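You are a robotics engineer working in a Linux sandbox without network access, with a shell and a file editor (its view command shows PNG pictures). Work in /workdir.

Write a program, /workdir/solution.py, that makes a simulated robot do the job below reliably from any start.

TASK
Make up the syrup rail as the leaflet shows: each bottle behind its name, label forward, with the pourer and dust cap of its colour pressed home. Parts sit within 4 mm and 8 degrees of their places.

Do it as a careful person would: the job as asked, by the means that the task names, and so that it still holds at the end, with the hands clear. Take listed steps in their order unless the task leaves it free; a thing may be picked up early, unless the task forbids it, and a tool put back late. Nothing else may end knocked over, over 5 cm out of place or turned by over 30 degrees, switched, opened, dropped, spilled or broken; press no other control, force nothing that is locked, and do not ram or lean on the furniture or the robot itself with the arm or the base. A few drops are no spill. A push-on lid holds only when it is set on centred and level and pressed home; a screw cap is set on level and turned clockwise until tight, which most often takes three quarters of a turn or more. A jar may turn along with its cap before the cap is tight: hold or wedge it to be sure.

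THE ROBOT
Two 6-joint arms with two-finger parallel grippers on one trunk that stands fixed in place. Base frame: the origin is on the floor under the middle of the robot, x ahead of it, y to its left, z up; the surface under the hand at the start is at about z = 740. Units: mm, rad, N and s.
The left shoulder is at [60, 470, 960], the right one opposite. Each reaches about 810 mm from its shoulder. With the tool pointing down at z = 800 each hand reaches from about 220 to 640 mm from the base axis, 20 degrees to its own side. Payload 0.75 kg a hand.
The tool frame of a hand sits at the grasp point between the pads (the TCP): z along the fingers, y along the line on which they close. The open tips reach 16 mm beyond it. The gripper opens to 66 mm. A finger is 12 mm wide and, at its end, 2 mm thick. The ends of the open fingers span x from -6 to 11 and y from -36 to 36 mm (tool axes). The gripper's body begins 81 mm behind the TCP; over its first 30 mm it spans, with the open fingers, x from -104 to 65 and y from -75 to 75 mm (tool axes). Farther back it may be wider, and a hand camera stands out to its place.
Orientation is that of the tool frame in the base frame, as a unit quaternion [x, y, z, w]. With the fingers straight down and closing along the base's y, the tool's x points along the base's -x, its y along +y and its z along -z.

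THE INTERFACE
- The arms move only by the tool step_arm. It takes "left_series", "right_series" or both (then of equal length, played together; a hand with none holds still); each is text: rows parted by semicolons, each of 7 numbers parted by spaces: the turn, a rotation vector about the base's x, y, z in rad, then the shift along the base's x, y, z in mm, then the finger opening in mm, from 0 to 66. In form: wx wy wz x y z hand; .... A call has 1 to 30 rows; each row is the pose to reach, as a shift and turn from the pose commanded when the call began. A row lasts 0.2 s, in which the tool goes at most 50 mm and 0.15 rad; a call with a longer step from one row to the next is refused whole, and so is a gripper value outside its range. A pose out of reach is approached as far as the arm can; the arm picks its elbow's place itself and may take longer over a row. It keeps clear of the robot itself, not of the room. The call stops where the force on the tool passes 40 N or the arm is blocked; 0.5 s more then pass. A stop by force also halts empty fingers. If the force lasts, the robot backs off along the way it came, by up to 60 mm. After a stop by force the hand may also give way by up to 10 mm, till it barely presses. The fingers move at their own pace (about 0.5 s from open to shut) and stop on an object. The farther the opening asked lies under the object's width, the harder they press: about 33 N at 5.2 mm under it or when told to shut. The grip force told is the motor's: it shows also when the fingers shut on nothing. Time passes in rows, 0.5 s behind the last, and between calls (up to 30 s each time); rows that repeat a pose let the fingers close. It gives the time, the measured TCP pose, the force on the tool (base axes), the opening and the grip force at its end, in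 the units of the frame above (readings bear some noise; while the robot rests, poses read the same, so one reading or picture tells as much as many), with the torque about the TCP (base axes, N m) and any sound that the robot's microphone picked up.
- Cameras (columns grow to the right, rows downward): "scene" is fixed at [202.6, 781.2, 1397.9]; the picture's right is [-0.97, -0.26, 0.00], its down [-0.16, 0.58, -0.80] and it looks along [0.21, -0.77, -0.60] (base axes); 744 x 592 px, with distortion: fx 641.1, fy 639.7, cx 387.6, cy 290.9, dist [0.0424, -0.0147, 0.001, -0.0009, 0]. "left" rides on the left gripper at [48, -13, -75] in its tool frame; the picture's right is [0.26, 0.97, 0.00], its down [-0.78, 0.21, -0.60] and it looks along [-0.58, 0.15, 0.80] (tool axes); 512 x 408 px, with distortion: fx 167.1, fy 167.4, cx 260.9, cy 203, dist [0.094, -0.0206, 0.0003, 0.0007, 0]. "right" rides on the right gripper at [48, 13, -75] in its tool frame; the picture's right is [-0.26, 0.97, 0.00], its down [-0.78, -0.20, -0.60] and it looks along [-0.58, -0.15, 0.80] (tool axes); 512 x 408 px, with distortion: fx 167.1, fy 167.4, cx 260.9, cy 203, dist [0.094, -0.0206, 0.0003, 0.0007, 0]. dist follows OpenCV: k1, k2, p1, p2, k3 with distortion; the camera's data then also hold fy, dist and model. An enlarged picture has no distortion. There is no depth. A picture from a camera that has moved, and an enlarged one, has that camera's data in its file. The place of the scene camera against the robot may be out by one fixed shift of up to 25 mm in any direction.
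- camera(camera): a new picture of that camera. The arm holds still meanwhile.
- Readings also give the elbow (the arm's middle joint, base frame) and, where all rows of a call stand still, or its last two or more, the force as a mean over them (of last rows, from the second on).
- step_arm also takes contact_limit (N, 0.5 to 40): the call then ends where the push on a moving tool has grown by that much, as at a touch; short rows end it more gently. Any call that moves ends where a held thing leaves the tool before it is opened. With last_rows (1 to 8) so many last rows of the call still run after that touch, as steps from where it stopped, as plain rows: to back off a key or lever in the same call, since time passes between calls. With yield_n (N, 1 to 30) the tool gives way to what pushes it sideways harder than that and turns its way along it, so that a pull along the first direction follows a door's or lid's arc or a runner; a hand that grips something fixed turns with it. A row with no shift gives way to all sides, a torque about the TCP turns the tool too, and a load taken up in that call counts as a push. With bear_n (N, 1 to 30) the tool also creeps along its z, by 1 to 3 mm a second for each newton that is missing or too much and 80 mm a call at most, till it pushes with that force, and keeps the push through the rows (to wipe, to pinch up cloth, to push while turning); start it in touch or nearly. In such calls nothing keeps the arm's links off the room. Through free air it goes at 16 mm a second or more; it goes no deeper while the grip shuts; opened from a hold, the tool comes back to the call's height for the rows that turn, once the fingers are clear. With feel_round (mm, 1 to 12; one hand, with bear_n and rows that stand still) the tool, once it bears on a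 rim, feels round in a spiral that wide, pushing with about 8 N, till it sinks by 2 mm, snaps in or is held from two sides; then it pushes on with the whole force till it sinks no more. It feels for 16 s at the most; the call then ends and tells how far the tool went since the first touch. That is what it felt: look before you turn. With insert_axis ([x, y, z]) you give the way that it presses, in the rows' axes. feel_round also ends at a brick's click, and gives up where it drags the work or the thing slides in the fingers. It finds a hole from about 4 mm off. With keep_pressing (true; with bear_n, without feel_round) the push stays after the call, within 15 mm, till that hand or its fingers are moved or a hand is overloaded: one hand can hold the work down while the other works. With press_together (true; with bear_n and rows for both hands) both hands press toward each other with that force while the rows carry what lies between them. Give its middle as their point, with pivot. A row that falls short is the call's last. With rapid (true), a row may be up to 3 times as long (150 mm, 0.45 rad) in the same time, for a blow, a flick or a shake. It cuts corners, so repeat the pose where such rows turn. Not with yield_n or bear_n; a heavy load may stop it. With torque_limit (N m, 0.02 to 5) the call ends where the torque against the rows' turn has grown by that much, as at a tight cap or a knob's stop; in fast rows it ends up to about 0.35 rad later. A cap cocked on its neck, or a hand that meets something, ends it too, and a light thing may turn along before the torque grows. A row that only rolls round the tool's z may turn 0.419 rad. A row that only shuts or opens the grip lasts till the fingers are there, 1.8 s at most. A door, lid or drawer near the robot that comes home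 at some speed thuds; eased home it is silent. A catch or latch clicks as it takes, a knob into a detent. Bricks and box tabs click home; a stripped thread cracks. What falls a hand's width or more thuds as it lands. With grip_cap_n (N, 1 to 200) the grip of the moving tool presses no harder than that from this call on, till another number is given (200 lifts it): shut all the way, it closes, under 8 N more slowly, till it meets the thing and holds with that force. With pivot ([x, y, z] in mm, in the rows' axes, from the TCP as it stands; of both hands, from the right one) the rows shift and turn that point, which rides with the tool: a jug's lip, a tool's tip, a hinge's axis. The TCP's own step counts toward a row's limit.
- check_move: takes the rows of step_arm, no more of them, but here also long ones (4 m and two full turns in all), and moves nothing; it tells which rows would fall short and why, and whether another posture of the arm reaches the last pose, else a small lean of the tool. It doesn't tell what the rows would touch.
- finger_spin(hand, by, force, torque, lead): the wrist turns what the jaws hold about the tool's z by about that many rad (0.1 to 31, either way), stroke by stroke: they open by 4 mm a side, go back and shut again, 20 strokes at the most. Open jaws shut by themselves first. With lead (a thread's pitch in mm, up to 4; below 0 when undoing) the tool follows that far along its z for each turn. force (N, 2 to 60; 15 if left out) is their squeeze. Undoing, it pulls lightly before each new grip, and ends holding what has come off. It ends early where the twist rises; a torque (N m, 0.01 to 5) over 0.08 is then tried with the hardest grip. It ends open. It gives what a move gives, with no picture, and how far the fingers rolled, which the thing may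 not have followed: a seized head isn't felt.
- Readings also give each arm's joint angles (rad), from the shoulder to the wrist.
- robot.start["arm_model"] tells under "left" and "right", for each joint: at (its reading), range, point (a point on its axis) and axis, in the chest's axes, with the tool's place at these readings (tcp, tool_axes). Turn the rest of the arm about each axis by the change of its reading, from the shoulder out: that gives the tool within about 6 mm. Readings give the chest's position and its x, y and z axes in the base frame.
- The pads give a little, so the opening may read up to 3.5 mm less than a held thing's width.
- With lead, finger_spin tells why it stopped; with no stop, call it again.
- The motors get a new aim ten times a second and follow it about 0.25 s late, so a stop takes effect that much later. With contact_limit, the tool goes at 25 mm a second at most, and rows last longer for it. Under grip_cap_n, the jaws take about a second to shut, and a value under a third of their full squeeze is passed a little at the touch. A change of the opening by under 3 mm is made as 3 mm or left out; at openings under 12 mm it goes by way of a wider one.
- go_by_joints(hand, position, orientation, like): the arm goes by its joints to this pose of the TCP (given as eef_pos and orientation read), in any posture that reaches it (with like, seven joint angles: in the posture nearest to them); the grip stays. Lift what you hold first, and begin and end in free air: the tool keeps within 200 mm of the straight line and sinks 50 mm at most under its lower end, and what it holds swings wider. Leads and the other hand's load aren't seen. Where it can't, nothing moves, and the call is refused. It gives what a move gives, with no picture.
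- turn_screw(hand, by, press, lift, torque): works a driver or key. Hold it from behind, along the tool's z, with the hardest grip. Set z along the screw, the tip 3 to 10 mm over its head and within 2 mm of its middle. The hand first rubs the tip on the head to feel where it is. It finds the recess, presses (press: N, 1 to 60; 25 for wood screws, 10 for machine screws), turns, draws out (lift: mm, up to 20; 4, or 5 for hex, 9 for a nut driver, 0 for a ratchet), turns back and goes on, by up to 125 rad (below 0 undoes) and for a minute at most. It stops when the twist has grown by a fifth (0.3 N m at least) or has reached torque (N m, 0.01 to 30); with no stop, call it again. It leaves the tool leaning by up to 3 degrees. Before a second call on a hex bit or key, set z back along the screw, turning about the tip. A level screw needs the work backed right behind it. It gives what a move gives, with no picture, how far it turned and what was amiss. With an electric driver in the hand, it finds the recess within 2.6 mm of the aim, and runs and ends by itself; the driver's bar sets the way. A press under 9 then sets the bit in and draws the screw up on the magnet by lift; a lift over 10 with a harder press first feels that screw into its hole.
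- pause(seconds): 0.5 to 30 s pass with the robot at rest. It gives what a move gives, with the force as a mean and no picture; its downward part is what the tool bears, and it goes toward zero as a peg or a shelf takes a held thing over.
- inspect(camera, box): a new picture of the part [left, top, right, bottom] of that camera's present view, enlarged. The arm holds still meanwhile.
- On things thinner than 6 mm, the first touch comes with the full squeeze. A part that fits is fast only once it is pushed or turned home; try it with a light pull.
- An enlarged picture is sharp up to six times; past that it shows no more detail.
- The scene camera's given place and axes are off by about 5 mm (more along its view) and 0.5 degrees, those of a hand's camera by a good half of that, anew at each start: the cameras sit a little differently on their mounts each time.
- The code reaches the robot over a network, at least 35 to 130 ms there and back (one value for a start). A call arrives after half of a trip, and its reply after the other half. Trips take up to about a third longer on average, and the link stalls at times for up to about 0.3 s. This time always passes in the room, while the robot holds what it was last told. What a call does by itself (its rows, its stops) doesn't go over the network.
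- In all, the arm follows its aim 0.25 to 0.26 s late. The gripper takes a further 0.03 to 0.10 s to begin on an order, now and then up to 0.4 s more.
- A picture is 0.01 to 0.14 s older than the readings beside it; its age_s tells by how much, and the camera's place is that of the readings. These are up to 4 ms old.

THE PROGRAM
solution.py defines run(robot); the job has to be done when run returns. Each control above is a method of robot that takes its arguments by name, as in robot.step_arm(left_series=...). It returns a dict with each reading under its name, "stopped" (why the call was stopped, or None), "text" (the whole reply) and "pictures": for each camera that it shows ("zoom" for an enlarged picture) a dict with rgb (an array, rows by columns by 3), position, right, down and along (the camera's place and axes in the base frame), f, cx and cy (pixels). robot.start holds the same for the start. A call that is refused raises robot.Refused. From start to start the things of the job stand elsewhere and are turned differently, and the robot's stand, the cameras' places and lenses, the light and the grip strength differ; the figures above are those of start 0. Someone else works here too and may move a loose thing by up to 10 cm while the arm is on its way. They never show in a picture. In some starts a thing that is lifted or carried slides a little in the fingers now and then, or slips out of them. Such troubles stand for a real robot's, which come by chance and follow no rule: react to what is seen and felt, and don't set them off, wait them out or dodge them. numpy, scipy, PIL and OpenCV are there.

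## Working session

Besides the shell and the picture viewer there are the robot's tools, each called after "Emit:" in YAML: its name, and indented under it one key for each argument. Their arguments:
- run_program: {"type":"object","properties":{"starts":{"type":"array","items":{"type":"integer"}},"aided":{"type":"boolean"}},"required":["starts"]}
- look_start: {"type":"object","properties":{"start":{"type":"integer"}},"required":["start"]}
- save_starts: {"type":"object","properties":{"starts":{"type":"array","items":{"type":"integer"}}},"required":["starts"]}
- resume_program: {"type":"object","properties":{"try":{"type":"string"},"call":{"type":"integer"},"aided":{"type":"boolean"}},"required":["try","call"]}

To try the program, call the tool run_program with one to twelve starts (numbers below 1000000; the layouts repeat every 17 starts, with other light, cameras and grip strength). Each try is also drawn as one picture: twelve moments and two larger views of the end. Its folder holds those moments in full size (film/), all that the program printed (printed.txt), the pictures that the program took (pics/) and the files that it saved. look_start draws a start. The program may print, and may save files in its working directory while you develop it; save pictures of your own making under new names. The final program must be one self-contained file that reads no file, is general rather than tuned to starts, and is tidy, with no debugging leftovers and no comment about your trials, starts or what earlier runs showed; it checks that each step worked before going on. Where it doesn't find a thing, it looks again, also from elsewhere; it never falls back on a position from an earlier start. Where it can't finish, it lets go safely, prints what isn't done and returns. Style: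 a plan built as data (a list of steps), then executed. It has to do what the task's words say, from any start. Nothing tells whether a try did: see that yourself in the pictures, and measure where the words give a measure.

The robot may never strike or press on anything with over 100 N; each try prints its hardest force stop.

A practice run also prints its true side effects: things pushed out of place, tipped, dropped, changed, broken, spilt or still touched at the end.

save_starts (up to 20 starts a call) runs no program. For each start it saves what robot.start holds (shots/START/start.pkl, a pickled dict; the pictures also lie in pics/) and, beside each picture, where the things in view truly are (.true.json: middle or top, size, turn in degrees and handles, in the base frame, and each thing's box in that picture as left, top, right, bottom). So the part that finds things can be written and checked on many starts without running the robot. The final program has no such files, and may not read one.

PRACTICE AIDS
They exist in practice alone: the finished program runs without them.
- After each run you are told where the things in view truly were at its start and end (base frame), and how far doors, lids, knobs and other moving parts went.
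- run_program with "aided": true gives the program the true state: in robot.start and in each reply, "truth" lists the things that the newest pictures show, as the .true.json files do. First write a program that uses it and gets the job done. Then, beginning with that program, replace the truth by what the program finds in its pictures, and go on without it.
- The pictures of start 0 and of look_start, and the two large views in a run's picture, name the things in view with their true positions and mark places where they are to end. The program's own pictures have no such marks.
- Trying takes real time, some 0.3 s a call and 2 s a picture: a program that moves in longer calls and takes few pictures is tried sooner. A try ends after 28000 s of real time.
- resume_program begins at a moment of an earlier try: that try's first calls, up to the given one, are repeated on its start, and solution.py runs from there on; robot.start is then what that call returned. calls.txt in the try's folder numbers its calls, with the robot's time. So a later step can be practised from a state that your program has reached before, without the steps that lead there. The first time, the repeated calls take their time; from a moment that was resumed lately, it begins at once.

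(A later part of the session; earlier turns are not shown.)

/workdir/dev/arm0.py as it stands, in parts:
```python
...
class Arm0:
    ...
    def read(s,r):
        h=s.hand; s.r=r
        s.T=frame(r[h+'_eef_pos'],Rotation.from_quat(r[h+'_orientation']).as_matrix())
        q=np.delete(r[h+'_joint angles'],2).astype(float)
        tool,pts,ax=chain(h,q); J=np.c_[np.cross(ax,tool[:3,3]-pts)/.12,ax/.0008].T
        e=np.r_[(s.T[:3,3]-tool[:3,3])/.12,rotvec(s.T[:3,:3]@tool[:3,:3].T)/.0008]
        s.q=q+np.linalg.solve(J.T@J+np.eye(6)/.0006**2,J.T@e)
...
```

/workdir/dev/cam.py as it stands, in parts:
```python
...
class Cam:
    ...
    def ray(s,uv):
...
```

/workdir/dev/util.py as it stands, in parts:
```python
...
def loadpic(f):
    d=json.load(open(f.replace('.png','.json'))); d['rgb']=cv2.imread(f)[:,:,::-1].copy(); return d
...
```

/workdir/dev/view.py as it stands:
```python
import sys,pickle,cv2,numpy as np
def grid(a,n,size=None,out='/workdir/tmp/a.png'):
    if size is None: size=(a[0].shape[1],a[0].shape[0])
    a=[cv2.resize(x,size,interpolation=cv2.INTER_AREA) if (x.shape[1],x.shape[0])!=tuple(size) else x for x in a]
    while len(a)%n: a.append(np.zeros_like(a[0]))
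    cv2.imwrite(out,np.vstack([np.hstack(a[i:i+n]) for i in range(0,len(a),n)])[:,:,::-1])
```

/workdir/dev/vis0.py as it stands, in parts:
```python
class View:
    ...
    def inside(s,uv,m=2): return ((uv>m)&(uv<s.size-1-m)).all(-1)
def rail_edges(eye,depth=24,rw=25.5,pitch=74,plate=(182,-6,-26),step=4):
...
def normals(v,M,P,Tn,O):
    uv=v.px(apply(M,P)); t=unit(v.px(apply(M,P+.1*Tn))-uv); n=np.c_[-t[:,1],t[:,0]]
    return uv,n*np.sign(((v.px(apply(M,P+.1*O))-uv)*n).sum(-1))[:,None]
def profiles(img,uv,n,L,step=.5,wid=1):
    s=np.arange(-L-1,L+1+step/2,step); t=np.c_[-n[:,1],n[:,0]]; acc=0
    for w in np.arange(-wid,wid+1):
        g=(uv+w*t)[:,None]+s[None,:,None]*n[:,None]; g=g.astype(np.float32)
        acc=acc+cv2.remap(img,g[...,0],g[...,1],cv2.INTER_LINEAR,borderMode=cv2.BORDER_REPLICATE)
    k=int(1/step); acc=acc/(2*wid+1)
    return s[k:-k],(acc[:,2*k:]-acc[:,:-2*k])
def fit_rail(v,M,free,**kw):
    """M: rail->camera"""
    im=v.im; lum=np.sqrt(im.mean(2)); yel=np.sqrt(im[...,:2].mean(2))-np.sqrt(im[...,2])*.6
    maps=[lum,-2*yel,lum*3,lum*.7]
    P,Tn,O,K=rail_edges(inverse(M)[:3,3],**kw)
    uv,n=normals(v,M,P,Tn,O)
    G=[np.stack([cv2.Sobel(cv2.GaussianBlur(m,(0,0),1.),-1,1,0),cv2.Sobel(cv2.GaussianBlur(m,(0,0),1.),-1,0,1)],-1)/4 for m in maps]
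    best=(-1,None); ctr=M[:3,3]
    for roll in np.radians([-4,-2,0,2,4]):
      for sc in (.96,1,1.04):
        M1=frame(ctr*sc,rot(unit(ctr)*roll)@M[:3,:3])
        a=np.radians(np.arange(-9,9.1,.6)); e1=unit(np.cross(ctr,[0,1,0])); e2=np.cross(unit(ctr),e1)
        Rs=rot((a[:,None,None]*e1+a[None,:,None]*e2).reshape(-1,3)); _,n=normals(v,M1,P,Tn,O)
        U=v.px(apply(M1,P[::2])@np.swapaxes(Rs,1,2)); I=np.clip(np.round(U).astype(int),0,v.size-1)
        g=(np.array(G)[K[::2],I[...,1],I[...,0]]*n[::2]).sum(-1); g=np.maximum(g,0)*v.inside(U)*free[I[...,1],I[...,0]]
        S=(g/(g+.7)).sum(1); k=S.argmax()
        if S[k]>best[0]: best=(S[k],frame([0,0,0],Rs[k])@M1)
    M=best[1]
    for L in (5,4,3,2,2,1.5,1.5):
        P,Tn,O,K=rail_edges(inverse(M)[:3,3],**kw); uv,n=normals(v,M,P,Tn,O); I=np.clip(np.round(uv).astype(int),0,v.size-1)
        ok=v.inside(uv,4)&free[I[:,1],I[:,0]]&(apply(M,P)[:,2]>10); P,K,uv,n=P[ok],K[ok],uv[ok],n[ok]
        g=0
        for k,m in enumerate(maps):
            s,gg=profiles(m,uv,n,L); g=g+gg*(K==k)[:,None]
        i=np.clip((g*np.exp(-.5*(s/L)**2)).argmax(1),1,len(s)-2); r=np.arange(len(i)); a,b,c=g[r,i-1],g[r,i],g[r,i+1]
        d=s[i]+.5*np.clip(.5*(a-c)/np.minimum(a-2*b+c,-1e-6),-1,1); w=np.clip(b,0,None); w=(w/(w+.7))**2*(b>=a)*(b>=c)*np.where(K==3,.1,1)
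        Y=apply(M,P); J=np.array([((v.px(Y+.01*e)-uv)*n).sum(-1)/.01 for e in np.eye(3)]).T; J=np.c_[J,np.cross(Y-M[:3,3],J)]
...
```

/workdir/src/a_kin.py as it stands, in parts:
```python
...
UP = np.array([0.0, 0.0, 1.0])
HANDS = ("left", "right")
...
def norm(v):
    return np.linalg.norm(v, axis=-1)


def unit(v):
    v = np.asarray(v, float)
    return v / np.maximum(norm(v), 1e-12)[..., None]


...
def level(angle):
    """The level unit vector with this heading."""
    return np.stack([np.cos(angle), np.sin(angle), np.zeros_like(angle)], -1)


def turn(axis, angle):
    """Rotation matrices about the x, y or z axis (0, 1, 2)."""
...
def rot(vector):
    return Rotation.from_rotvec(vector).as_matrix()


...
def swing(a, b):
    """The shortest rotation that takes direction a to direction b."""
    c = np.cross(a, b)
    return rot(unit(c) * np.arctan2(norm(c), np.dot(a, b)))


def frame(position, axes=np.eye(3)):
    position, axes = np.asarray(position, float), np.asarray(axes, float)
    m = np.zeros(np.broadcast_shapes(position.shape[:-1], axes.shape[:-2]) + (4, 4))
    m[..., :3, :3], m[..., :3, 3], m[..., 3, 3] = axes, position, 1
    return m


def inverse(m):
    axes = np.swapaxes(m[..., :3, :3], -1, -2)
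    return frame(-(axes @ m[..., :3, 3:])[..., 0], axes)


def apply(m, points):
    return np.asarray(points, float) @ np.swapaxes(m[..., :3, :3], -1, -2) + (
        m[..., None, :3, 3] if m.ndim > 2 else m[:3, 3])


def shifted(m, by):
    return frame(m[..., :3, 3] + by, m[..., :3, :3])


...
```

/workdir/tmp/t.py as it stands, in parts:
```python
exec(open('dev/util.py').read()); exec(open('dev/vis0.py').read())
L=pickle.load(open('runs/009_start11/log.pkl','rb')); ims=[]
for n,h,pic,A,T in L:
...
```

View /workdir/tmp/a.png

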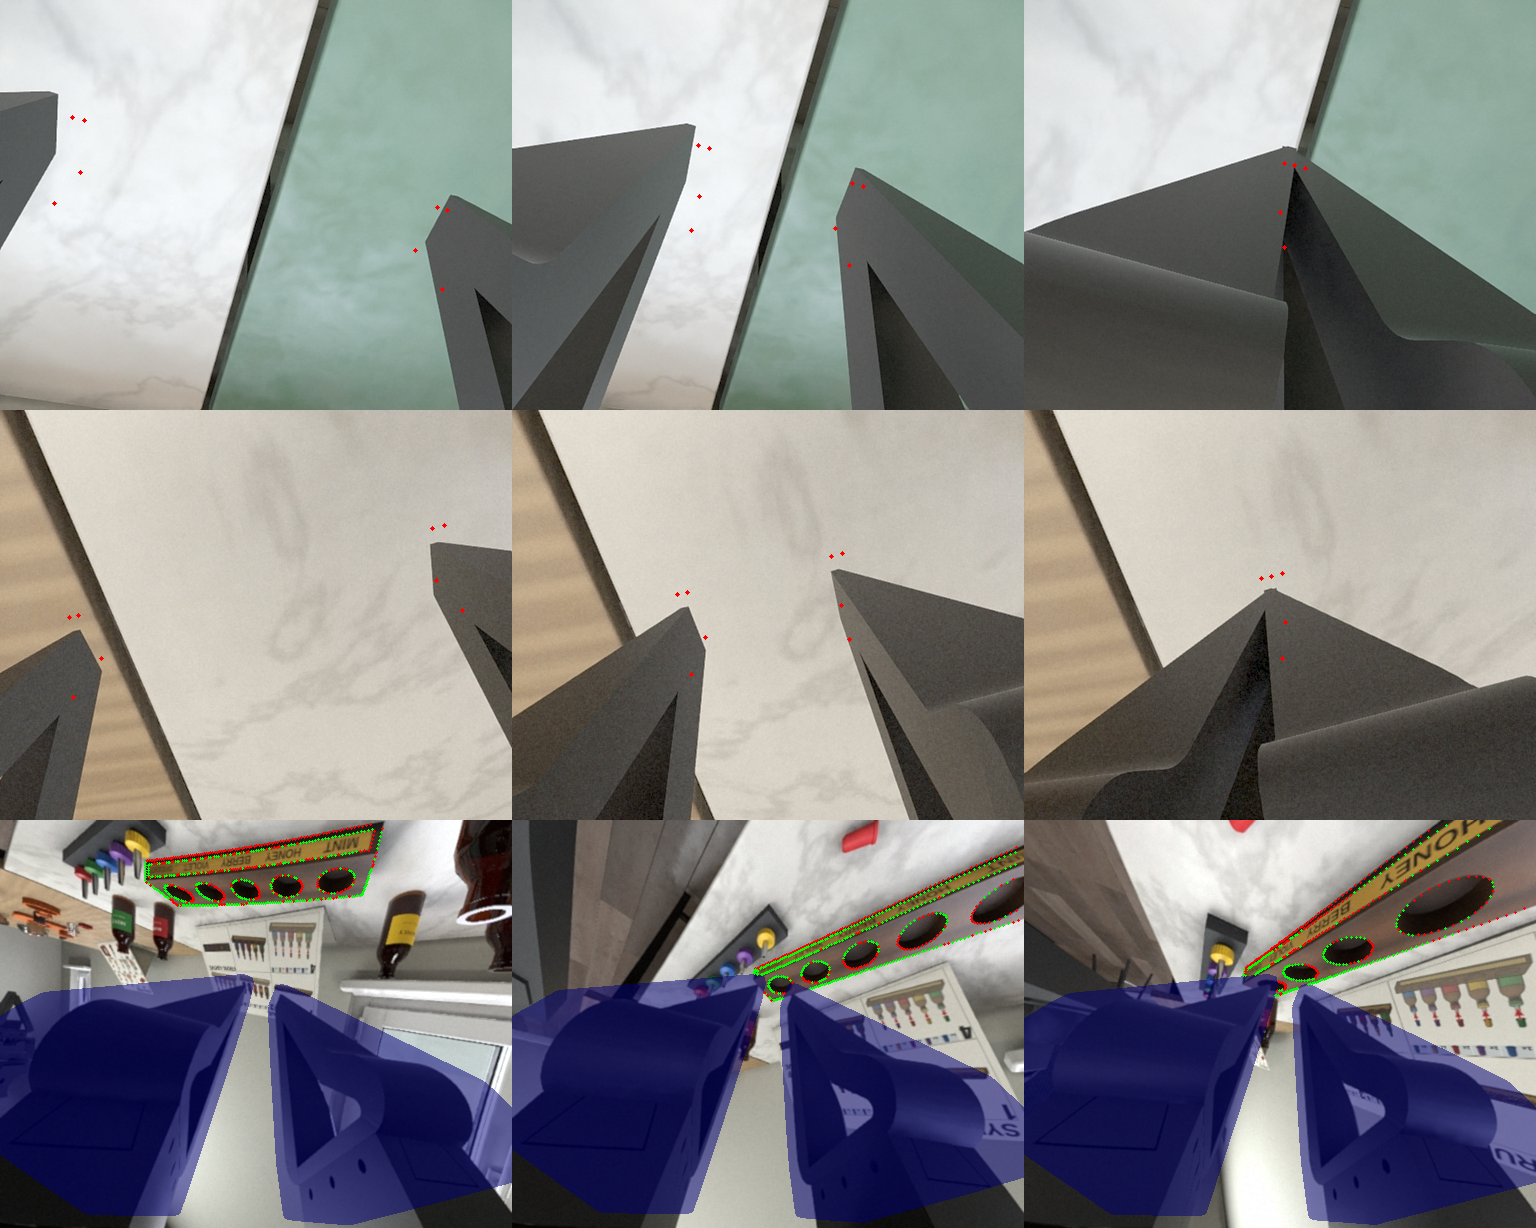

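```bash
cd /workdir; cat > tmp/fing.py <<'E'
exec(open('dev/util.py').read()); exec(open('dev/vis0.py').read())
from scipy.optimize import least_squares
L=[l for l in pickle.load(open('runs/009_start11/log.pkl','rb')) if l[0] in('z66','z50','z27','z15')]
V=[(View(l[2]),l[1],l[3][l[1]]) for l in L]
def model(m,g,s):
    xa,ya,th,xb,cx,cy,dx,dy=m
    A=[xa,ya,16];A2=[xa,ya+th,16];B=[xb,ya,16];C=[cx,cy,-20];D=[dx,dy,-20]
    return np.array([A,B,C,A2,D])*[1,s,1]+[0,s*g/2,0]
def px(x,v,h,a,P): return v.px(apply(inverse(v.T)@a[0],P-x[8+3*HANDS.index(h):][:3]))
hand={('left','z66'):[(58,94),(55,153),(451,195),(426,242)],('left','z27'):[(183,126),(174,183),(345,168),(324,218)],
('right','z66'):[(80,220),(101,261),(431,134),(434,186)],('right','z27'):[(177,197),(193,240),(319,161),(328,208)]}
x=np.r_[7.5,0,1.3,-2.5,-16,4,14,16,np.zeros(6)]
def f(x):
    o=[(x-x0)*.05]
    for l,(v,h,a) in zip(L,V):
        if (h,l[0]) in hand: o.append((px(x,v,h,a,np.vstack([model(x[:8],a[2],s)[:2] for s in(-1,1)]))-hand[h,l[0]]).ravel())
    return np.concatenate(o+[[(x[0]+x[3]-5)*10]])
x0=x.copy(); r=least_squares(f,x); x=r.x; print(x,r.fun[14:].std())
for Lr in (25,12,6,3,2):
    obs=[]
    for v,h,a in V:
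        lum=np.sqrt(v.im.mean(2))
        for s in(-1,1):
            P=model(x[:8],a[2],s); ctr=px(x,v,h,a,np.array([0,s*(a[2]/2+8),-10.]))
            for i,j in((0,1),(1,2),(3,4)):
                t=np.linspace(.12,.9,14)[:,None] if i==0 else np.linspace(.05,1,30)[:,None]
                uv=px(x,v,h,a,P[i]+t*(P[j]-P[i])); d=unit(uv[-1]-uv[0]); n=np.array([-d[1],d[0]]); n*=np.sign(n@(uv[3]-ctr)); ok=v.inside(uv,5); uv=uv[ok]
                if not len(uv): continue
                ss,g=profiles(lum,uv,np.tile(n,(len(uv),1)),Lr); k=g.argmax(1); good=g.max(1)>.5
                obs.append((v,h,a,s,i,j,t[ok][good],(uv+ss[k][:,None]*n)[good],n))
    def f(x):
        o=[(x-x0)*.05,[(x[0]+x[3]-5)*10]]
        for v,h,a,s,i,j,t,e,n in obs:
            P=model(x[:8],a[2],s); o.append((px(x,v,h,a,P[i]+t*(P[j]-P[i]))-e)@n)
        return np.concatenate(o)
    r=least_squares(f,x,loss='soft_l1',f_scale=.5); x=r.x; print(x,np.median(np.abs(r.fun)))
E
python3 tmp/fing.py
cat > tmp/raildim.py <<'E'
exec(open('dev/util.py').read()); exec(open('dev/vis0.py').read())
np.set_printoptions(precision=2)
for f,c,yaw in [('runs/002_start1/pics/005_zoom.png',[572,-42],-76),('runs/004_start1/pics/002_zoom.png',[572,-42],-76)]:
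    v=View(loadpic(f)); W=frame(c+[772],turn(2,np.radians(yaw))); M=inverse(v.T)@W
    # start from a shift search
    P,Tn,O,K=rail_edges(inverse(M)[:3,3]); uv,n=normals(v,M,P,Tn,O); lum=cv2.GaussianBlur(np.sqrt(v.im.mean(2)),(0,0),2); G=np.stack([cv2.Sobel(lum,-1,1,0),cv2.Sobel(lum,-1,0,1)],-1)
    best=max(((np.clip((G[np.clip(uv[:,1]+b,0,589).astype(int),np.clip(uv[:,0]+a,0,743).astype(int)]*n).sum(1)*np.where(K==1,-1,1),0,1).sum(),a,b) for a in range(-60,60,2) for b in range(-60,60,2)))
    M=shifted(M,np.r_[np.array(best[1:])/v.f*M[2,3],0])
    src=open('dev/vis0.py').read().replace("np.arange(-9,9.1,.6)","np.arange(-.1,.11,.02)").replace("[-4,-2,0,2,4]","[-1,-.5,0,.5,1]").replace("(.96,1,1.04)","(.99,1,1.01)").replace("(5,4,3,2,2,1.5,1.5)","(8,8,6,6,5,5)"); exec(src)
    M,H,(P,K,uv,n,res,w)=fit_rail(v,M,np.ones(v.rgb.shape[:2],bool))
    P2,Tn,O,K2=rail_edges(inverse(M)[:3,3]); idx=[np.argmin(norm(P2-p)) for p in P]; O=O[idx]
    sc=((v.px(apply(M,P+O))-v.px(apply(M,P)))*n).sum(1); mm=res/sc
    for k in range(4):
        if k==2:
            for i in range(-2,3):
                m=(K==2)&(np.abs(P[:,0]-74*i)<30)&(w>.05)
                if m.sum()>8: print('well',i,np.linalg.lstsq(np.c_[O[m,:2],np.ones(m.sum())],mm[m],rcond=None)[0],m.sum())
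        else:
            for o in np.unique(O[K==k],axis=0):
                m=(K==k)&(O==o).all(1); print(k,o,P[m].mean(0),'%.2f'%np.median(mm[m]),m.sum())
E
python3 tmp/raildim.py
```

```text
[  7.5    0.05   1.3   -2.5  -16.     4.    14.    16.    -6.26   2.56   7.38   2.57   0.71   0.78] 0.7740436815699216
[  7.46  -0.03   1.94  -2.46 -15.68   3.68  14.25  18.48  -6.14   2.73   7.37   2.54   0.81   0.71] 0.3089921816029421
[  7.46  -0.03   1.97  -2.46 -15.74   3.67  14.19  18.84  -6.17   2.74   7.35   2.51   0.81   0.73] 0.32209878595693675
[  7.44  -0.03   2.04  -2.44 -15.65   3.64  14.2   18.85  -6.16   2.74   7.34   2.51   0.81   0.76] 0.4271700062119915
[  7.43  -0.03   2.05  -2.43 -15.67   3.65  14.19  18.86  -6.16   2.74   7.35   2.51   0.82   0.75] 0.4499168605651591
[  7.44  -0.03   2.04  -2.44 -15.64   3.64  14.19  18.87  -6.15   2.74   7.34   2.51   0.81   0.77] 0.48086240755242854
0 [-1.  0.  0.] [-190.    -11.26   -4.74] 0.09 27
0 [0. 1. 0.] [14.76 38.   -1.24] -0.02 103
1 [-1.  0.  0.] [-182.   -38.3  -16. ] -0.07 5
1 [ 0.  0. -1.] [  0.  -38.3 -26. ] -0.24 91
1 [0. 0. 1.] [  0.  -38.3  -6. ] -0.05 91
1 [1. 0. 0.] [182.  -38.3 -16. ] -0.17 5
well -2 [ 0.16 -0.14 -0.04] 35
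well -1 [-0.06 -0.2   0.01] 34
well 0 [-0.15 -0.21  0.09] 36
well 1 [-0.08 -0.24  0.14] 35
well 2 [ 0.07 -0.13  0.13] 28
3 [ 0.  0. -1.] [ 31.67 -31.67 -32.  ] 1.12 114Traceback (most recent call last):
  File "/workdir/tmp/raildim.py", line 4, in <module>
    v=View(loadpic(f)); W=frame(c+[772],turn(2,np.radians(yaw))); M=inverse(v.T)@W
           ~~~~~~~^^^
  File "<string>", line 8, in loadpic
FileNotFoundError: [Errno 2] No such file or directory: 'runs/004_start1/pics/002_zoom.json'
```

```bash
cd /workdir; cat > dev/sor.py <<'E'
def sor_outline(profile,eye,step=1.5):
    """points, tangents, outward directions of the silhouette, in the object's frame"""
    pr=np.array(profile,float); z,r=pr[:,0],pr[:,1]; d=np.diff(pr,axis=0); nrm=unit(np.c_[d[:,0],-d[:,1]])  # (radial, axial)
    rho,th=np.hypot(eye[0],eye[1]),np.arctan2(eye[1],eye[0]); P=[];T=[];O=[];I=[]
    for i in range(len(d)):
        if nrm[i,0]<1e-6: continue
        c=(r[i]-nrm[i,1]/nrm[i,0]*(eye[2]-z[i]))/rho
        if abs(c)>=1: continue
        n=max(1,int(round(norm(d[i])/step))); t=(np.arange(n)+.5)/n
        for s in(-1,1):
            e=level(th+s*np.arccos(c)); P.append((r[i]+t*d[i,1])[:,None]*e+(z[i]+t*d[i,0])[:,None]*UP); T.append(np.tile(d[i,1]*e+d[i,0]*UP,(n,1))); O.append(np.tile(nrm[i,0]*e+nrm[i,1]*UP,(n,1))); I+=[i]*n
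    for i in range(1,len(d)):
        if r[i]<.1 or nrm[i-1,0]*nrm[i,1]-nrm[i-1,1]*nrm[i,0]<=0: continue
        n=int(2*np.pi*r[i]/step); e=level(th+(np.arange(n)+.5)*2*np.pi/n); p=r[i]*e+z[i]*UP
        a,b=(nrm[k,0]*e+nrm[k,1]*UP for k in(i-1,i)); m=((eye-p)*a).sum(1)*((eye-p)*b).sum(1)<0
        P.append(p[m]); T.append(np.cross(UP,e[m])); O.append(unit(a+b)[m]); I+=[i]*m.sum()
    P,T,O=np.vstack(P),unit(np.vstack(T)),np.vstack(O); keep=sor_depth(pr,eye,P,True)<.08
    return P[keep],T[keep],O[keep]
def sor_depth(pr,eye,P,beyond=False):
    d=unit(P-eye); reach=np.hypot(pr[:,1].max()*2,np.ptp(pr[:,0]))*.6
    t=np.linspace(-1,1 if beyond else -.1,41); t=t*np.abs(t)*reach; X=P[:,None]+t[None,:,None]*d[:,None]
    z=X[...,2]; return np.minimum(np.interp(z,pr[:,0],pr[:,1])-norm(X[...,:2]),np.minimum(z-pr[0,0],pr[-1,0]-z)).max(1)
def colour_edges(v,uv,n,L):
    s,g=profiles(np.sqrt(v.im),uv,n,L); return s,norm(g)
E
cat > tmp/prof.py <<'E'
exec(open('dev/util.py').read()); exec(open('dev/vis0.py').read()); exec(open('dev/sor.py').read())
from scipy.optimize import least_squares
L={l[0]:l for l in pickle.load(open('runs/004_start1/log.pkl','rb'))}
def fit(views,pieces,m0,sig,Ls=(20,14,10,6,4,3,3)):
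    m=np.array(m0,float); Ms=[M for v,M in views]
    for Lr in Ls:
        obs=[]
        for k,(v,_) in enumerate(views):
            eye=inverse(Ms[k])[:3,3]; prs=[np.array(p,float) for p in pieces(m)]
            for j,pr in enumerate(prs):
                P,T,O=sor_outline(pr,eye,.7 if pr[-1,0]<100 else 1.5); ok=np.ones(len(P),bool)
                for i,o in enumerate(prs):
                    if i!=j: ok&=sor_depth(o,eye,P)<0
                uv,n=normals(v,Ms[k],P,T,O); ok&=v.inside(uv,5); P,uv,n=P[ok],uv[ok],n[ok]
                s,g=colour_edges(v,uv,n,Lr); g=g*np.exp(-.5*(s/Lr)**2); e=uv+s[g.argmax(1)][:,None]*n
                rz_=np.c_[P[:,2],norm(P[:,:2])]; a,d=pr[:-1],np.diff(pr,axis=0); t=np.clip(((rz_[:,None]-a)*d).sum(-1)/np.maximum((d*d).sum(-1),1e-9),0,1); i=norm(rz_[:,None]-a-t[...,None]*d).argmin(1)
                obs.append((k,j,i,t[np.arange(len(i)),i],unit(P[:,:2]),e,n))
        def MM(x,k): y=x[len(m0)+5*k:][:5]; return Ms[k]@frame(y[:3],rot([y[3]*.02,y[4]*.02,0]))
        def f(x):
            prs=[np.array(p,float) for p in pieces(x[:len(m0)])]; o=[(x[:len(m0)]-m0)/sig,x[len(m0):]*.05]
            for k,j,i,t,e2,e,n in obs:
                q=prs[j][i]+t[:,None]*(prs[j][i+1]-prs[j][i]); o.append(((views[k][0].px(apply(MM(x,k),np.c_[e2*q[:,1:],q[:,0]]))-e)*n).sum(1))
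            return np.concatenate(o)
        fixed=Lr>=14
        r=least_squares((lambda y:f(np.r_[m,y])) if fixed else f,np.zeros(5*len(views)) if fixed else np.r_[m,np.zeros(5*len(views))],loss='cauchy',f_scale=Lr/4); x=np.r_[m,r.x] if fixed else r.x
        Ms=[MM(x,k) for k in range(len(views))]; m=x[:len(m0)]
    print(m,np.median(np.abs(r.fun)))
    out=[]
    for k,(v,_) in enumerate(views):
        im=(255*(v.rgb/255)**.6).astype(np.uint8)
        for pr in pieces(m):
            for p in v.px(apply(Ms[k],sor_outline(pr,inverse(Ms[k])[:3,3],1.)[0])): cv2.circle(im,tuple(np.round(p).astype(int)),1,(0,255,0),-1)
        out.append(im)
    return out
def start(pic,base,top,H,size=None):
    v=View(pic); C=Cam(pic); a,b=(C.ray(np.array(u,float)) for u in(base,top))
    return v,a,b
def upright(pic,base,top,H):
    v,a,b=start(pic,base,top,H); t=np.linalg.lstsq(np.c_[-a,b],H*UP,rcond=None)[0]; p,q=v.T[:3,3]+t[0]*a,v.T[:3,3]+t[1]*b
    return v,inverse(v.T)@frame(p,swing(UP,unit(q-p)))
def lying(pic,base,top,H):
    v,a,b=start(pic,base,top,H); p,q=a/-a[2],b/-b[2]; k=H/norm(q-p); p,q=v.T[:3,3]+k*p,v.T[:3,3]+k*q
    return v,inverse(v.T)@frame(p,swing(UP,unit(q-p)))
fl=lambda x,y:(511-x,(408-y)*410/408); sc=lambda x,y:(x*744/512,y*590/408)
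Z=loadpic('runs/002_start1/pics/004_zoom.png')
cap=lambda m:[[(0,0),(0,9),(m[0],9),(m[1],m[2]),(m[3],m[4]),(32,m[5]),(32,0)]]
a=fit([upright(L['blue dust cap z'][2],fl(286,312),fl(340,57),32),lying(L['red dust cap z'][2],fl(168,122),fl(407,240),32),lying(Z,(222,128),(152,175),32)],cap,[2.5,3,7.8,29,6.6,4.6],np.ones(6)*2)
pou=lambda m:[[(0,0),(0,m[0]),(m[1],m[2]),(m[3],m[2]),(m[3],0)],[(m[3],0),(m[3],m[4]),(m[5],13.4),(m[6],13.4),(m[7],m[8]),(m[7],0)],[(m[7],0),(m[7],m[9]),(m[10],m[9]),(68,m[11]),(68,0)]]
b=fit([upright(Z,(452,490),(449,327),68),lying(Z,(363,195),(282,316),68),upright(L['red pourer z'][2],fl(268,300),fl(207,10),68)],pou,[6,3,8.3,16,12.6,17,29,32,5,4.5,48,2.7],np.ones(12)*2)
bot=lambda m:[[(0,0),(0,m[0]),(m[1],m[2]),(m[3],m[2]),(m[4],m[5]),(m[6],m[7]),(m[8],m[9]),(m[10],m[9]),(m[10],m[11]),(140,m[11]),(140,0)]]
c=fit([upright(L['mint bottle'][2],sc(238,322),sc(275,69),140)],bot,[23,3,25,88,100,22,110,16,118,12,135,13],np.r_[2,2,.05,[3]*9],(10,8,6,4,3))
v=View(L['mint bottle z'][2]); C=Cam(L['mint bottle z'][2]); top=v.T[:3,3]+C.ray(np.array(fl(212,103.)))*26*v.f[0]/131
c+=fit([(v,inverse(v.T)@frame(top-140*UP))],bot,[23,3,25,88,100,22,110,16,118,12,135,13],np.r_[2,2,.05,[3]*9])
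grid(a+b+c,4,(384,306))
E
python3 tmp/prof.py
```

```text
[ 2.99  3.78  7.82 28.97  7.02  5.07] 0.01428317201406587
[ 6.19  5.47  8.37 13.2   8.09 21.02 31.91 35.91  5.    4.43 49.53  2.98] 0.4103162622222853
[ 22.8    2.93  25.    90.09 101.1   21.87 110.19  15.87 116.95  11.88 133.78  13.07] 0.02971305839114829
[ 23.     3.    25.    89.8  101.19  21.85 112.62  14.26 116.92  12.1  133.31  13.36] 0.09011062117118993
```

View /workdir/tmp/a.png

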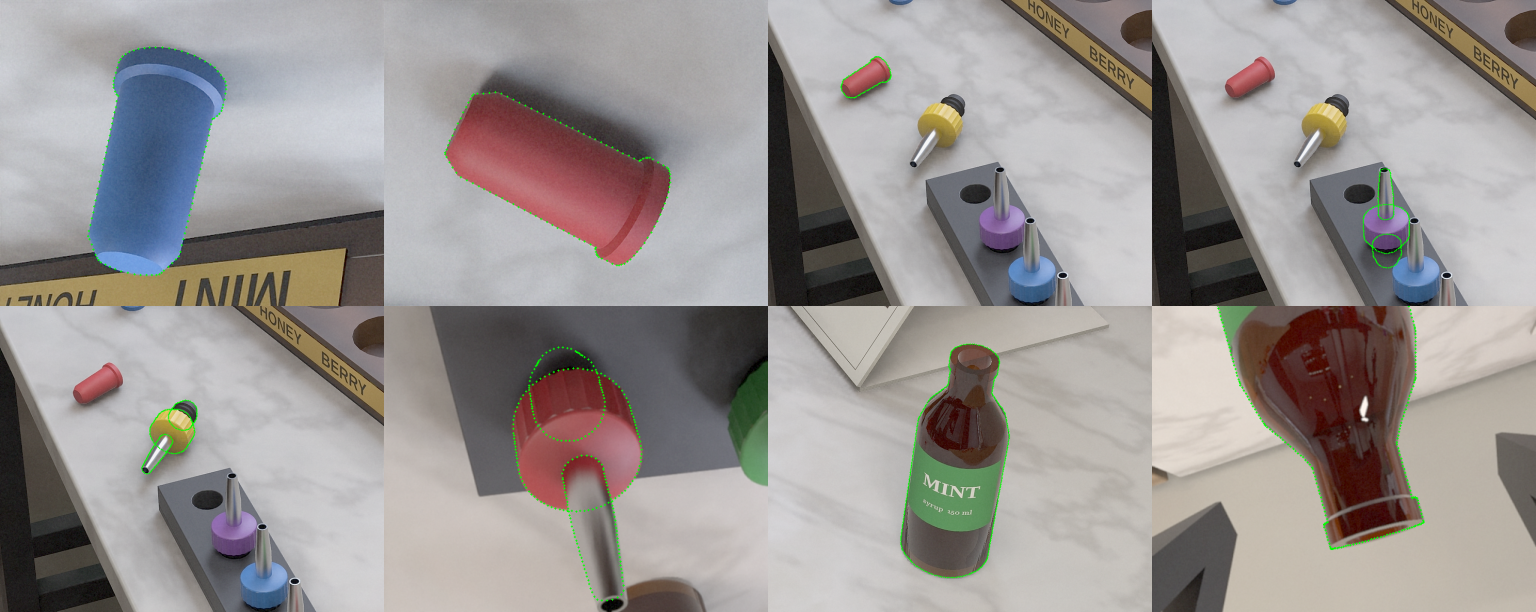

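```bash
cd /workdir; ls; ls src dev tmp; cat src/a_kin.py; cat dev/cam.py; cat dev/arm0.py
```

```text
dev
pics
runs
shots
solution.py
src
start0
tmp
dev:
arm0.py
cam.py
e1.py
e2.py
e3.py
e4.py
e5.py
e6.py
e7.py
ebase.py
kin.py
sor.py
util.py
view.py
vis0.py

src:
a_kin.py

tmp:
a.png
b.png
cal.pkl
cal1.py
cal2.py
fing.py
m0.png
m1.png
m2.png
m3.png
m4.png
mont.py
prof.py
raildim.py
t.py
tr.py
import itertools

import cv2
import numpy as np
from scipy.spatial.transform import Rotation

# ---------------------------------------------------------------- geometry

UP = np.array([0.0, 0.0, 1.0])
HANDS = ("left", "right")
SIDE = {"left": -1.0, "right": 1.0}
SHOULDER = {"left": np.array([60.0, 470.0, 960.0]), "right": np.array([60.0, -470.0, 960.0])}
UPPER_ARM, UPPER_BEND, FOREARM, HAND = 305.85, 0.19595, 300.0, 199.9
JOINT_LOW = np.array([-3.05, -1.81, 0.035, -3.05, -1.83, -3.05])
JOINT_HIGH = np.array([3.05, 1.22, 3.10, 3.05, 2.19, 3.05])
FLANGE = np.array([[0.0, 0.0, 1.0], [0.0, 1.0, 0.0], [-1.0, 0.0, 0.0]])


def norm(v):
    return np.linalg.norm(v, axis=-1)


def unit(v):
    v = np.asarray(v, float)
    return v / np.maximum(norm(v), 1e-12)[..., None]


def wrap(angle):
    return (angle + np.pi) % (2 * np.pi) - np.pi


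def heading(v):
    return np.arctan2(v[..., 1], v[..., 0])


def level(angle):
    """The level unit vector with this heading."""
    return np.stack([np.cos(angle), np.sin(angle), np.zeros_like(angle)], -1)


def turn(axis, angle):
    """Rotation matrices about the x, y or z axis (0, 1, 2)."""
    angle = np.asarray(angle, float)
    i, j = (axis + 1) % 3, (axis + 2) % 3
    m = np.zeros(angle.shape + (3, 3))
    m[..., axis, axis] = 1
    m[..., i, i] = m[..., j, j] = np.cos(angle)
    m[..., j, i] = np.sin(angle)
    m[..., i, j] = -m[..., j, i]
    return m


def rot(vector):
    return Rotation.from_rotvec(vector).as_matrix()


def rotvec(matrix):
    return Rotation.from_matrix(matrix).as_rotvec()


def swing(a, b):
    """The shortest rotation that takes direction a to direction b."""
    c = np.cross(a, b)
    return rot(unit(c) * np.arctan2(norm(c), np.dot(a, b)))


def frame(position, axes=np.eye(3)):
    position, axes = np.asarray(position, float), np.asarray(axes, float)
    m = np.zeros(np.broadcast_shapes(position.shape[:-1], axes.shape[:-2]) + (4, 4))
    m[..., :3, :3], m[..., :3, 3], m[..., 3, 3] = axes, position, 1
    return m


def inverse(m):
    axes = np.swapaxes(m[..., :3, :3], -1, -2)
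    return frame(-(axes @ m[..., :3, 3:])[..., 0], axes)


def apply(m, points):
    return np.asarray(points, float) @ np.swapaxes(m[..., :3, :3], -1, -2) + (
        m[..., None, :3, 3] if m.ndim > 2 else m[:3, 3])


def shifted(m, by):
    return frame(m[..., :3, 3] + by, m[..., :3, :3])


def between(a, b, shares):
    """Poses on the straight way from a to b."""
    shares = np.asarray(shares, float)[:, None]
    spin = rotvec(b[:3, :3] @ a[:3, :3].T)
    return frame(a[:3, 3] + shares * (b[:3, 3] - a[:3, 3]), rot(shares * spin) @ a[:3, :3])


def tool_axes(yaw, tilt):
    """Fingers leaning by tilt from straight down toward the heading yaw, closing level."""
    return turn(2, yaw) @ turn(1, np.pi / 2 - np.asarray(tilt)) @ FLANGE


def chain(hand, q):
    """Tool pose, and a point on and the direction of each joint axis."""
    q, s = np.asarray(q, float), SIDE[hand]
    waist = turn(2, s * q[..., 0])
    elbow = SHOULDER[hand] + (waist @ turn(1, q[..., 1] + UPPER_BEND))[..., 2] * UPPER_ARM
    forearm = waist @ turn(1, q[..., 1] + q[..., 2] - np.pi / 2)
    wrist = elbow + forearm[..., 0] * FOREARM
    rolled = forearm @ turn(0, s * q[..., 3])
    flange = rolled @ turn(1, q[..., 4]) @ turn(0, s * q[..., 5])
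    base = np.broadcast_to(SHOULDER[hand], elbow.shape)
    points = np.stack([base, base, elbow, wrist, wrist, wrist], -2)
    axes = np.stack([s * waist[..., 2], waist[..., 1], waist[..., 1], s * forearm[..., 0],
                     rolled[..., 1], s * flange[..., 0]], -2)
    return frame(wrist + flange[..., 0] * HAND, flange @ FLANGE), points, axes


def forward(hand, q):
    return chain(hand, q)[0]


def levers(hand, q, point, direction):
    """Torque at each joint, in N m for each newton along direction at point."""
    _, points, axes = chain(hand, q)
    arms = np.asarray(point)[..., None, :] - points
    return (np.cross(arms, np.asarray(direction)[..., None, :]) * axes).sum(-1) / 1000


def solve(hand, tool, like=np.zeros(6)):
    """Joint angles for tool poses, with the wrist nearest to like; NaN when out of reach."""
    s = SIDE[hand]
    d = tool[..., :3, 3] - HAND * tool[..., :3, 2] - SHOULDER[hand]
    span = norm(d)
    with np.errstate(invalid="ignore"):
        lift = np.arccos((UPPER_ARM ** 2 + span ** 2 - FOREARM ** 2) / (2 * UPPER_ARM * span))
        bend = np.arccos((span ** 2 - UPPER_ARM ** 2 - FOREARM ** 2) / (2 * UPPER_ARM * FOREARM))
    q1 = np.arctan2(norm(d[..., :2]), d[..., 2]) - lift - UPPER_BEND
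    q2 = bend + UPPER_BEND
    forearm = turn(2, heading(d)) @ turn(1, q1 + q2 - np.pi / 2)
    m = np.swapaxes(forearm, -1, -2) @ tool[..., :3, :3] @ FLANGE.T
    a, b = (np.stack([s * heading(d), q1, q2,
                      s * np.arctan2(k * m[..., 1, 0], -k * m[..., 2, 0]),
                      k * np.arccos(np.clip(m[..., 0, 0], -1, 1)),
                      s * np.arctan2(k * m[..., 0, 1], k * m[..., 0, 2])], -1) for k in (1, -1))
    first = np.abs(a - like)[..., 3:].sum(-1) <= np.abs(b - like)[..., 3:].sum(-1)
    return np.where(first[..., None], a, b)

import cv2
class Cam:
    def __init__(s,p):
        s.rgb=p['rgb']; s.p=np.array(p['position'],float)
        U,_,V=np.linalg.svd(np.array([p['right'],p['down'],p['along']],float).T); s.R=U@V
        s.f=np.array([p['f'],p.get('fy',p['f'])]); s.c=np.array([p['cx'],p['cy']])
        s.d=np.array(p['dist'],float) if 'dist' in p else None
    def proj(s,X):
        Y=(np.asarray(X,float)-s.p)@s.R
        z=np.maximum(Y[...,2],1e-3); x=Y[...,0]/z; y=Y[...,1]/z
        if s.d is not None:
            k1,k2,p1,p2,k3=s.d; r2=np.minimum(x*x+y*y,3.6); g=1+r2*(k1+r2*(k2+r2*k3))
            x,y=x*g+2*p1*x*y+p2*(r2+2*x*x),y*g+p1*(r2+2*y*y)+2*p2*x*y
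        return np.stack([x,y],-1)*s.f+s.c
    def ray(s,uv):
        n=(np.asarray(uv,float)-s.c)/s.f; x,y=n[...,0],n[...,1]
        if s.d is not None:
            k1,k2,p1,p2,k3=s.d
            for _ in range(12):
                r2=np.minimum(x*x+y*y,3.6); g=1+r2*(k1+r2*(k2+r2*k3))
                x,y=(n[...,0]-2*p1*x*y-p2*(r2+2*x*x))/g,(n[...,1]-p1*(r2+2*y*y)-2*p2*x*y)/g
        d=np.stack([x,y,np.ones_like(x)],-1)@s.R.T
        return d/np.linalg.norm(d,axis=-1,keepdims=True)
    def on(s,uv,z):
        d=s.ray(uv); return s.p+d*((z-s.p[2])/d[...,2])[...,None]
    def sample(s,X):
        uv=s.proj(X).astype(np.float32)
        return cv2.remap(s.rgb,uv[...,0],uv[...,1],cv2.INTER_LINEAR)
DOWN=-UP
class Arm0:
    def __init__(s,robot,hand):
        s.robot,s.hand=robot,hand; s.gap=66; s.read(robot.start); s.aim=s.q+s.sag(s.q)
    def read(s,r):
        h=s.hand; s.r=r
        s.T=frame(r[h+'_eef_pos'],Rotation.from_quat(r[h+'_orientation']).as_matrix())
        q=np.delete(r[h+'_joint angles'],2).astype(float)
        tool,pts,ax=chain(h,q); J=np.c_[np.cross(ax,tool[:3,3]-pts)/.12,ax/.0008].T
        e=np.r_[(s.T[:3,3]-tool[:3,3])/.12,rotvec(s.T[:3,:3]@tool[:3,:3].T)/.0008]
        s.q=q+np.linalg.solve(J.T@J+np.eye(6)/.0006**2,J.T@e)
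    def sag(s,q):
        tool,pts,_=chain(s.hand,q); w=levers(s.hand,q,pts[...,3,:],DOWN); t=levers(s.hand,q,tool[...,:3,3],DOWN)-w
        return -(w*[0,.048,.023,0,0,0]+t*[0,.008,.010,.04,.019,0])
    def band(s,q):
        w=levers(s.hand,q,chain(s.hand,q)[1][...,3,:],DOWN)
        return np.array([.0022,.0083,.0073,.0022,.0044,.0022])+np.abs(w)*[0,.022,0,0,0,0]
    def go(s,qt,gap=None,hold=1,**kw):
        if gap is not None: s.gap=gap
        P=forward(s.hand,s.q+np.linspace(0,1,21)[:,None]*(qt-s.q))
        L=norm(np.diff(P[:,:3,3],axis=0)).max()*20; A=norm(rotvec(P[1:,:3,:3]@np.swapaxes(P[:-1,:3,:3],1,2))).max()*20
        n=int(max(1,np.ceil(L/32),np.ceil(A/.11),np.ceil(np.abs(qt-s.q).max()/.2)))
        Q=s.q+np.r_[np.arange(1,n+1)/n,[1]*hold][:,None]*(qt-s.q)
        d=np.clip((qt-s.q)/.0015,-1,1); C=Q+s.sag(Q)+s.band(Q)*d; q0=s.q
        K=np.vstack([s.aim,C]); P=forward(s.hand,K); m=np.ceil(np.maximum(norm(np.diff(P[:,:3,3],axis=0))/47,norm(rotvec(P[1:,:3,:3]@np.swapaxes(P[:-1,:3,:3],1,2)))/.14)+1e-9).astype(int)
        C=np.vstack([a+(b-a)*np.arange(1,k+1)[:,None]/k for a,b,k in zip(K,K[1:],m)])
        for i in range(0,len(C),30):
            c=C[i:i+30]; T0=forward(s.hand,s.aim); T=forward(s.hand,c)
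            rows=np.c_[rotvec(T[:,:3,:3]@T0[:3,:3].T),T[:,:3,3]-T0[:3,3],[s.gap]*len(c)]
            r=s.robot.step_arm(**{s.hand+'_series':';'.join(' '.join(f'{v:.5f}' for v in x) for x in rows)},**kw); s.aim=c[-1]; s.read(r)
            if r['stopped']: print('stopped',r['stopped']); break
        moved=np.abs(s.q-q0)>.002
        seen=s.q+s.sag(s.q)+s.band(s.q)*np.sign(s.q-q0)
        s.aim=s.aim+np.where(moved,.4*(seen-s.aim),0)
        if np.abs(s.aim-s.q).max()>.15: print('resync',s.aim-s.q); s.aim=seen
        return r
    def to(s,T,gap=None,tol=1.,it=3,like=None,v=False,hold=1):
        for k in range(it):
            s.go(solve(s.hand,T,s.q if (like is None or k) else like),gap,hold)
            e=s.T[:3,3]-T[:3,3]
            if v: print(k,np.round(e,1),np.round(np.degrees(rotvec(s.T[:3,:3]@T[:3,:3].T)),2))
            if norm(e)<tol: break
import pickle
class Log:
    def __init__(s,robot,arms): s.robot=robot; s.arms=arms; s.log=[]; s.T={}; s.tr(robot.start)
    def tr(s,r):
        for x in r.get('truth') or []: s.T[x['name']]=x
    def pic(s,h,name,box=None):
        r=s.robot.camera(camera=h) if box is None else s.robot.inspect(camera=h,box=[int(b) for b in box])
        p=r['pictures'][h if box is None else 'zoom']; s.tr(r)
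        s.log.append((name,h,p,{k:(a.T.copy(),a.q.copy(),a.r[k+'_finger_gap']) for k,a in s.arms.items()},dict(s.T)))
        return Cam(p)
    def save(s): pickle.dump(s.log,open('log.pkl','wb'))
```

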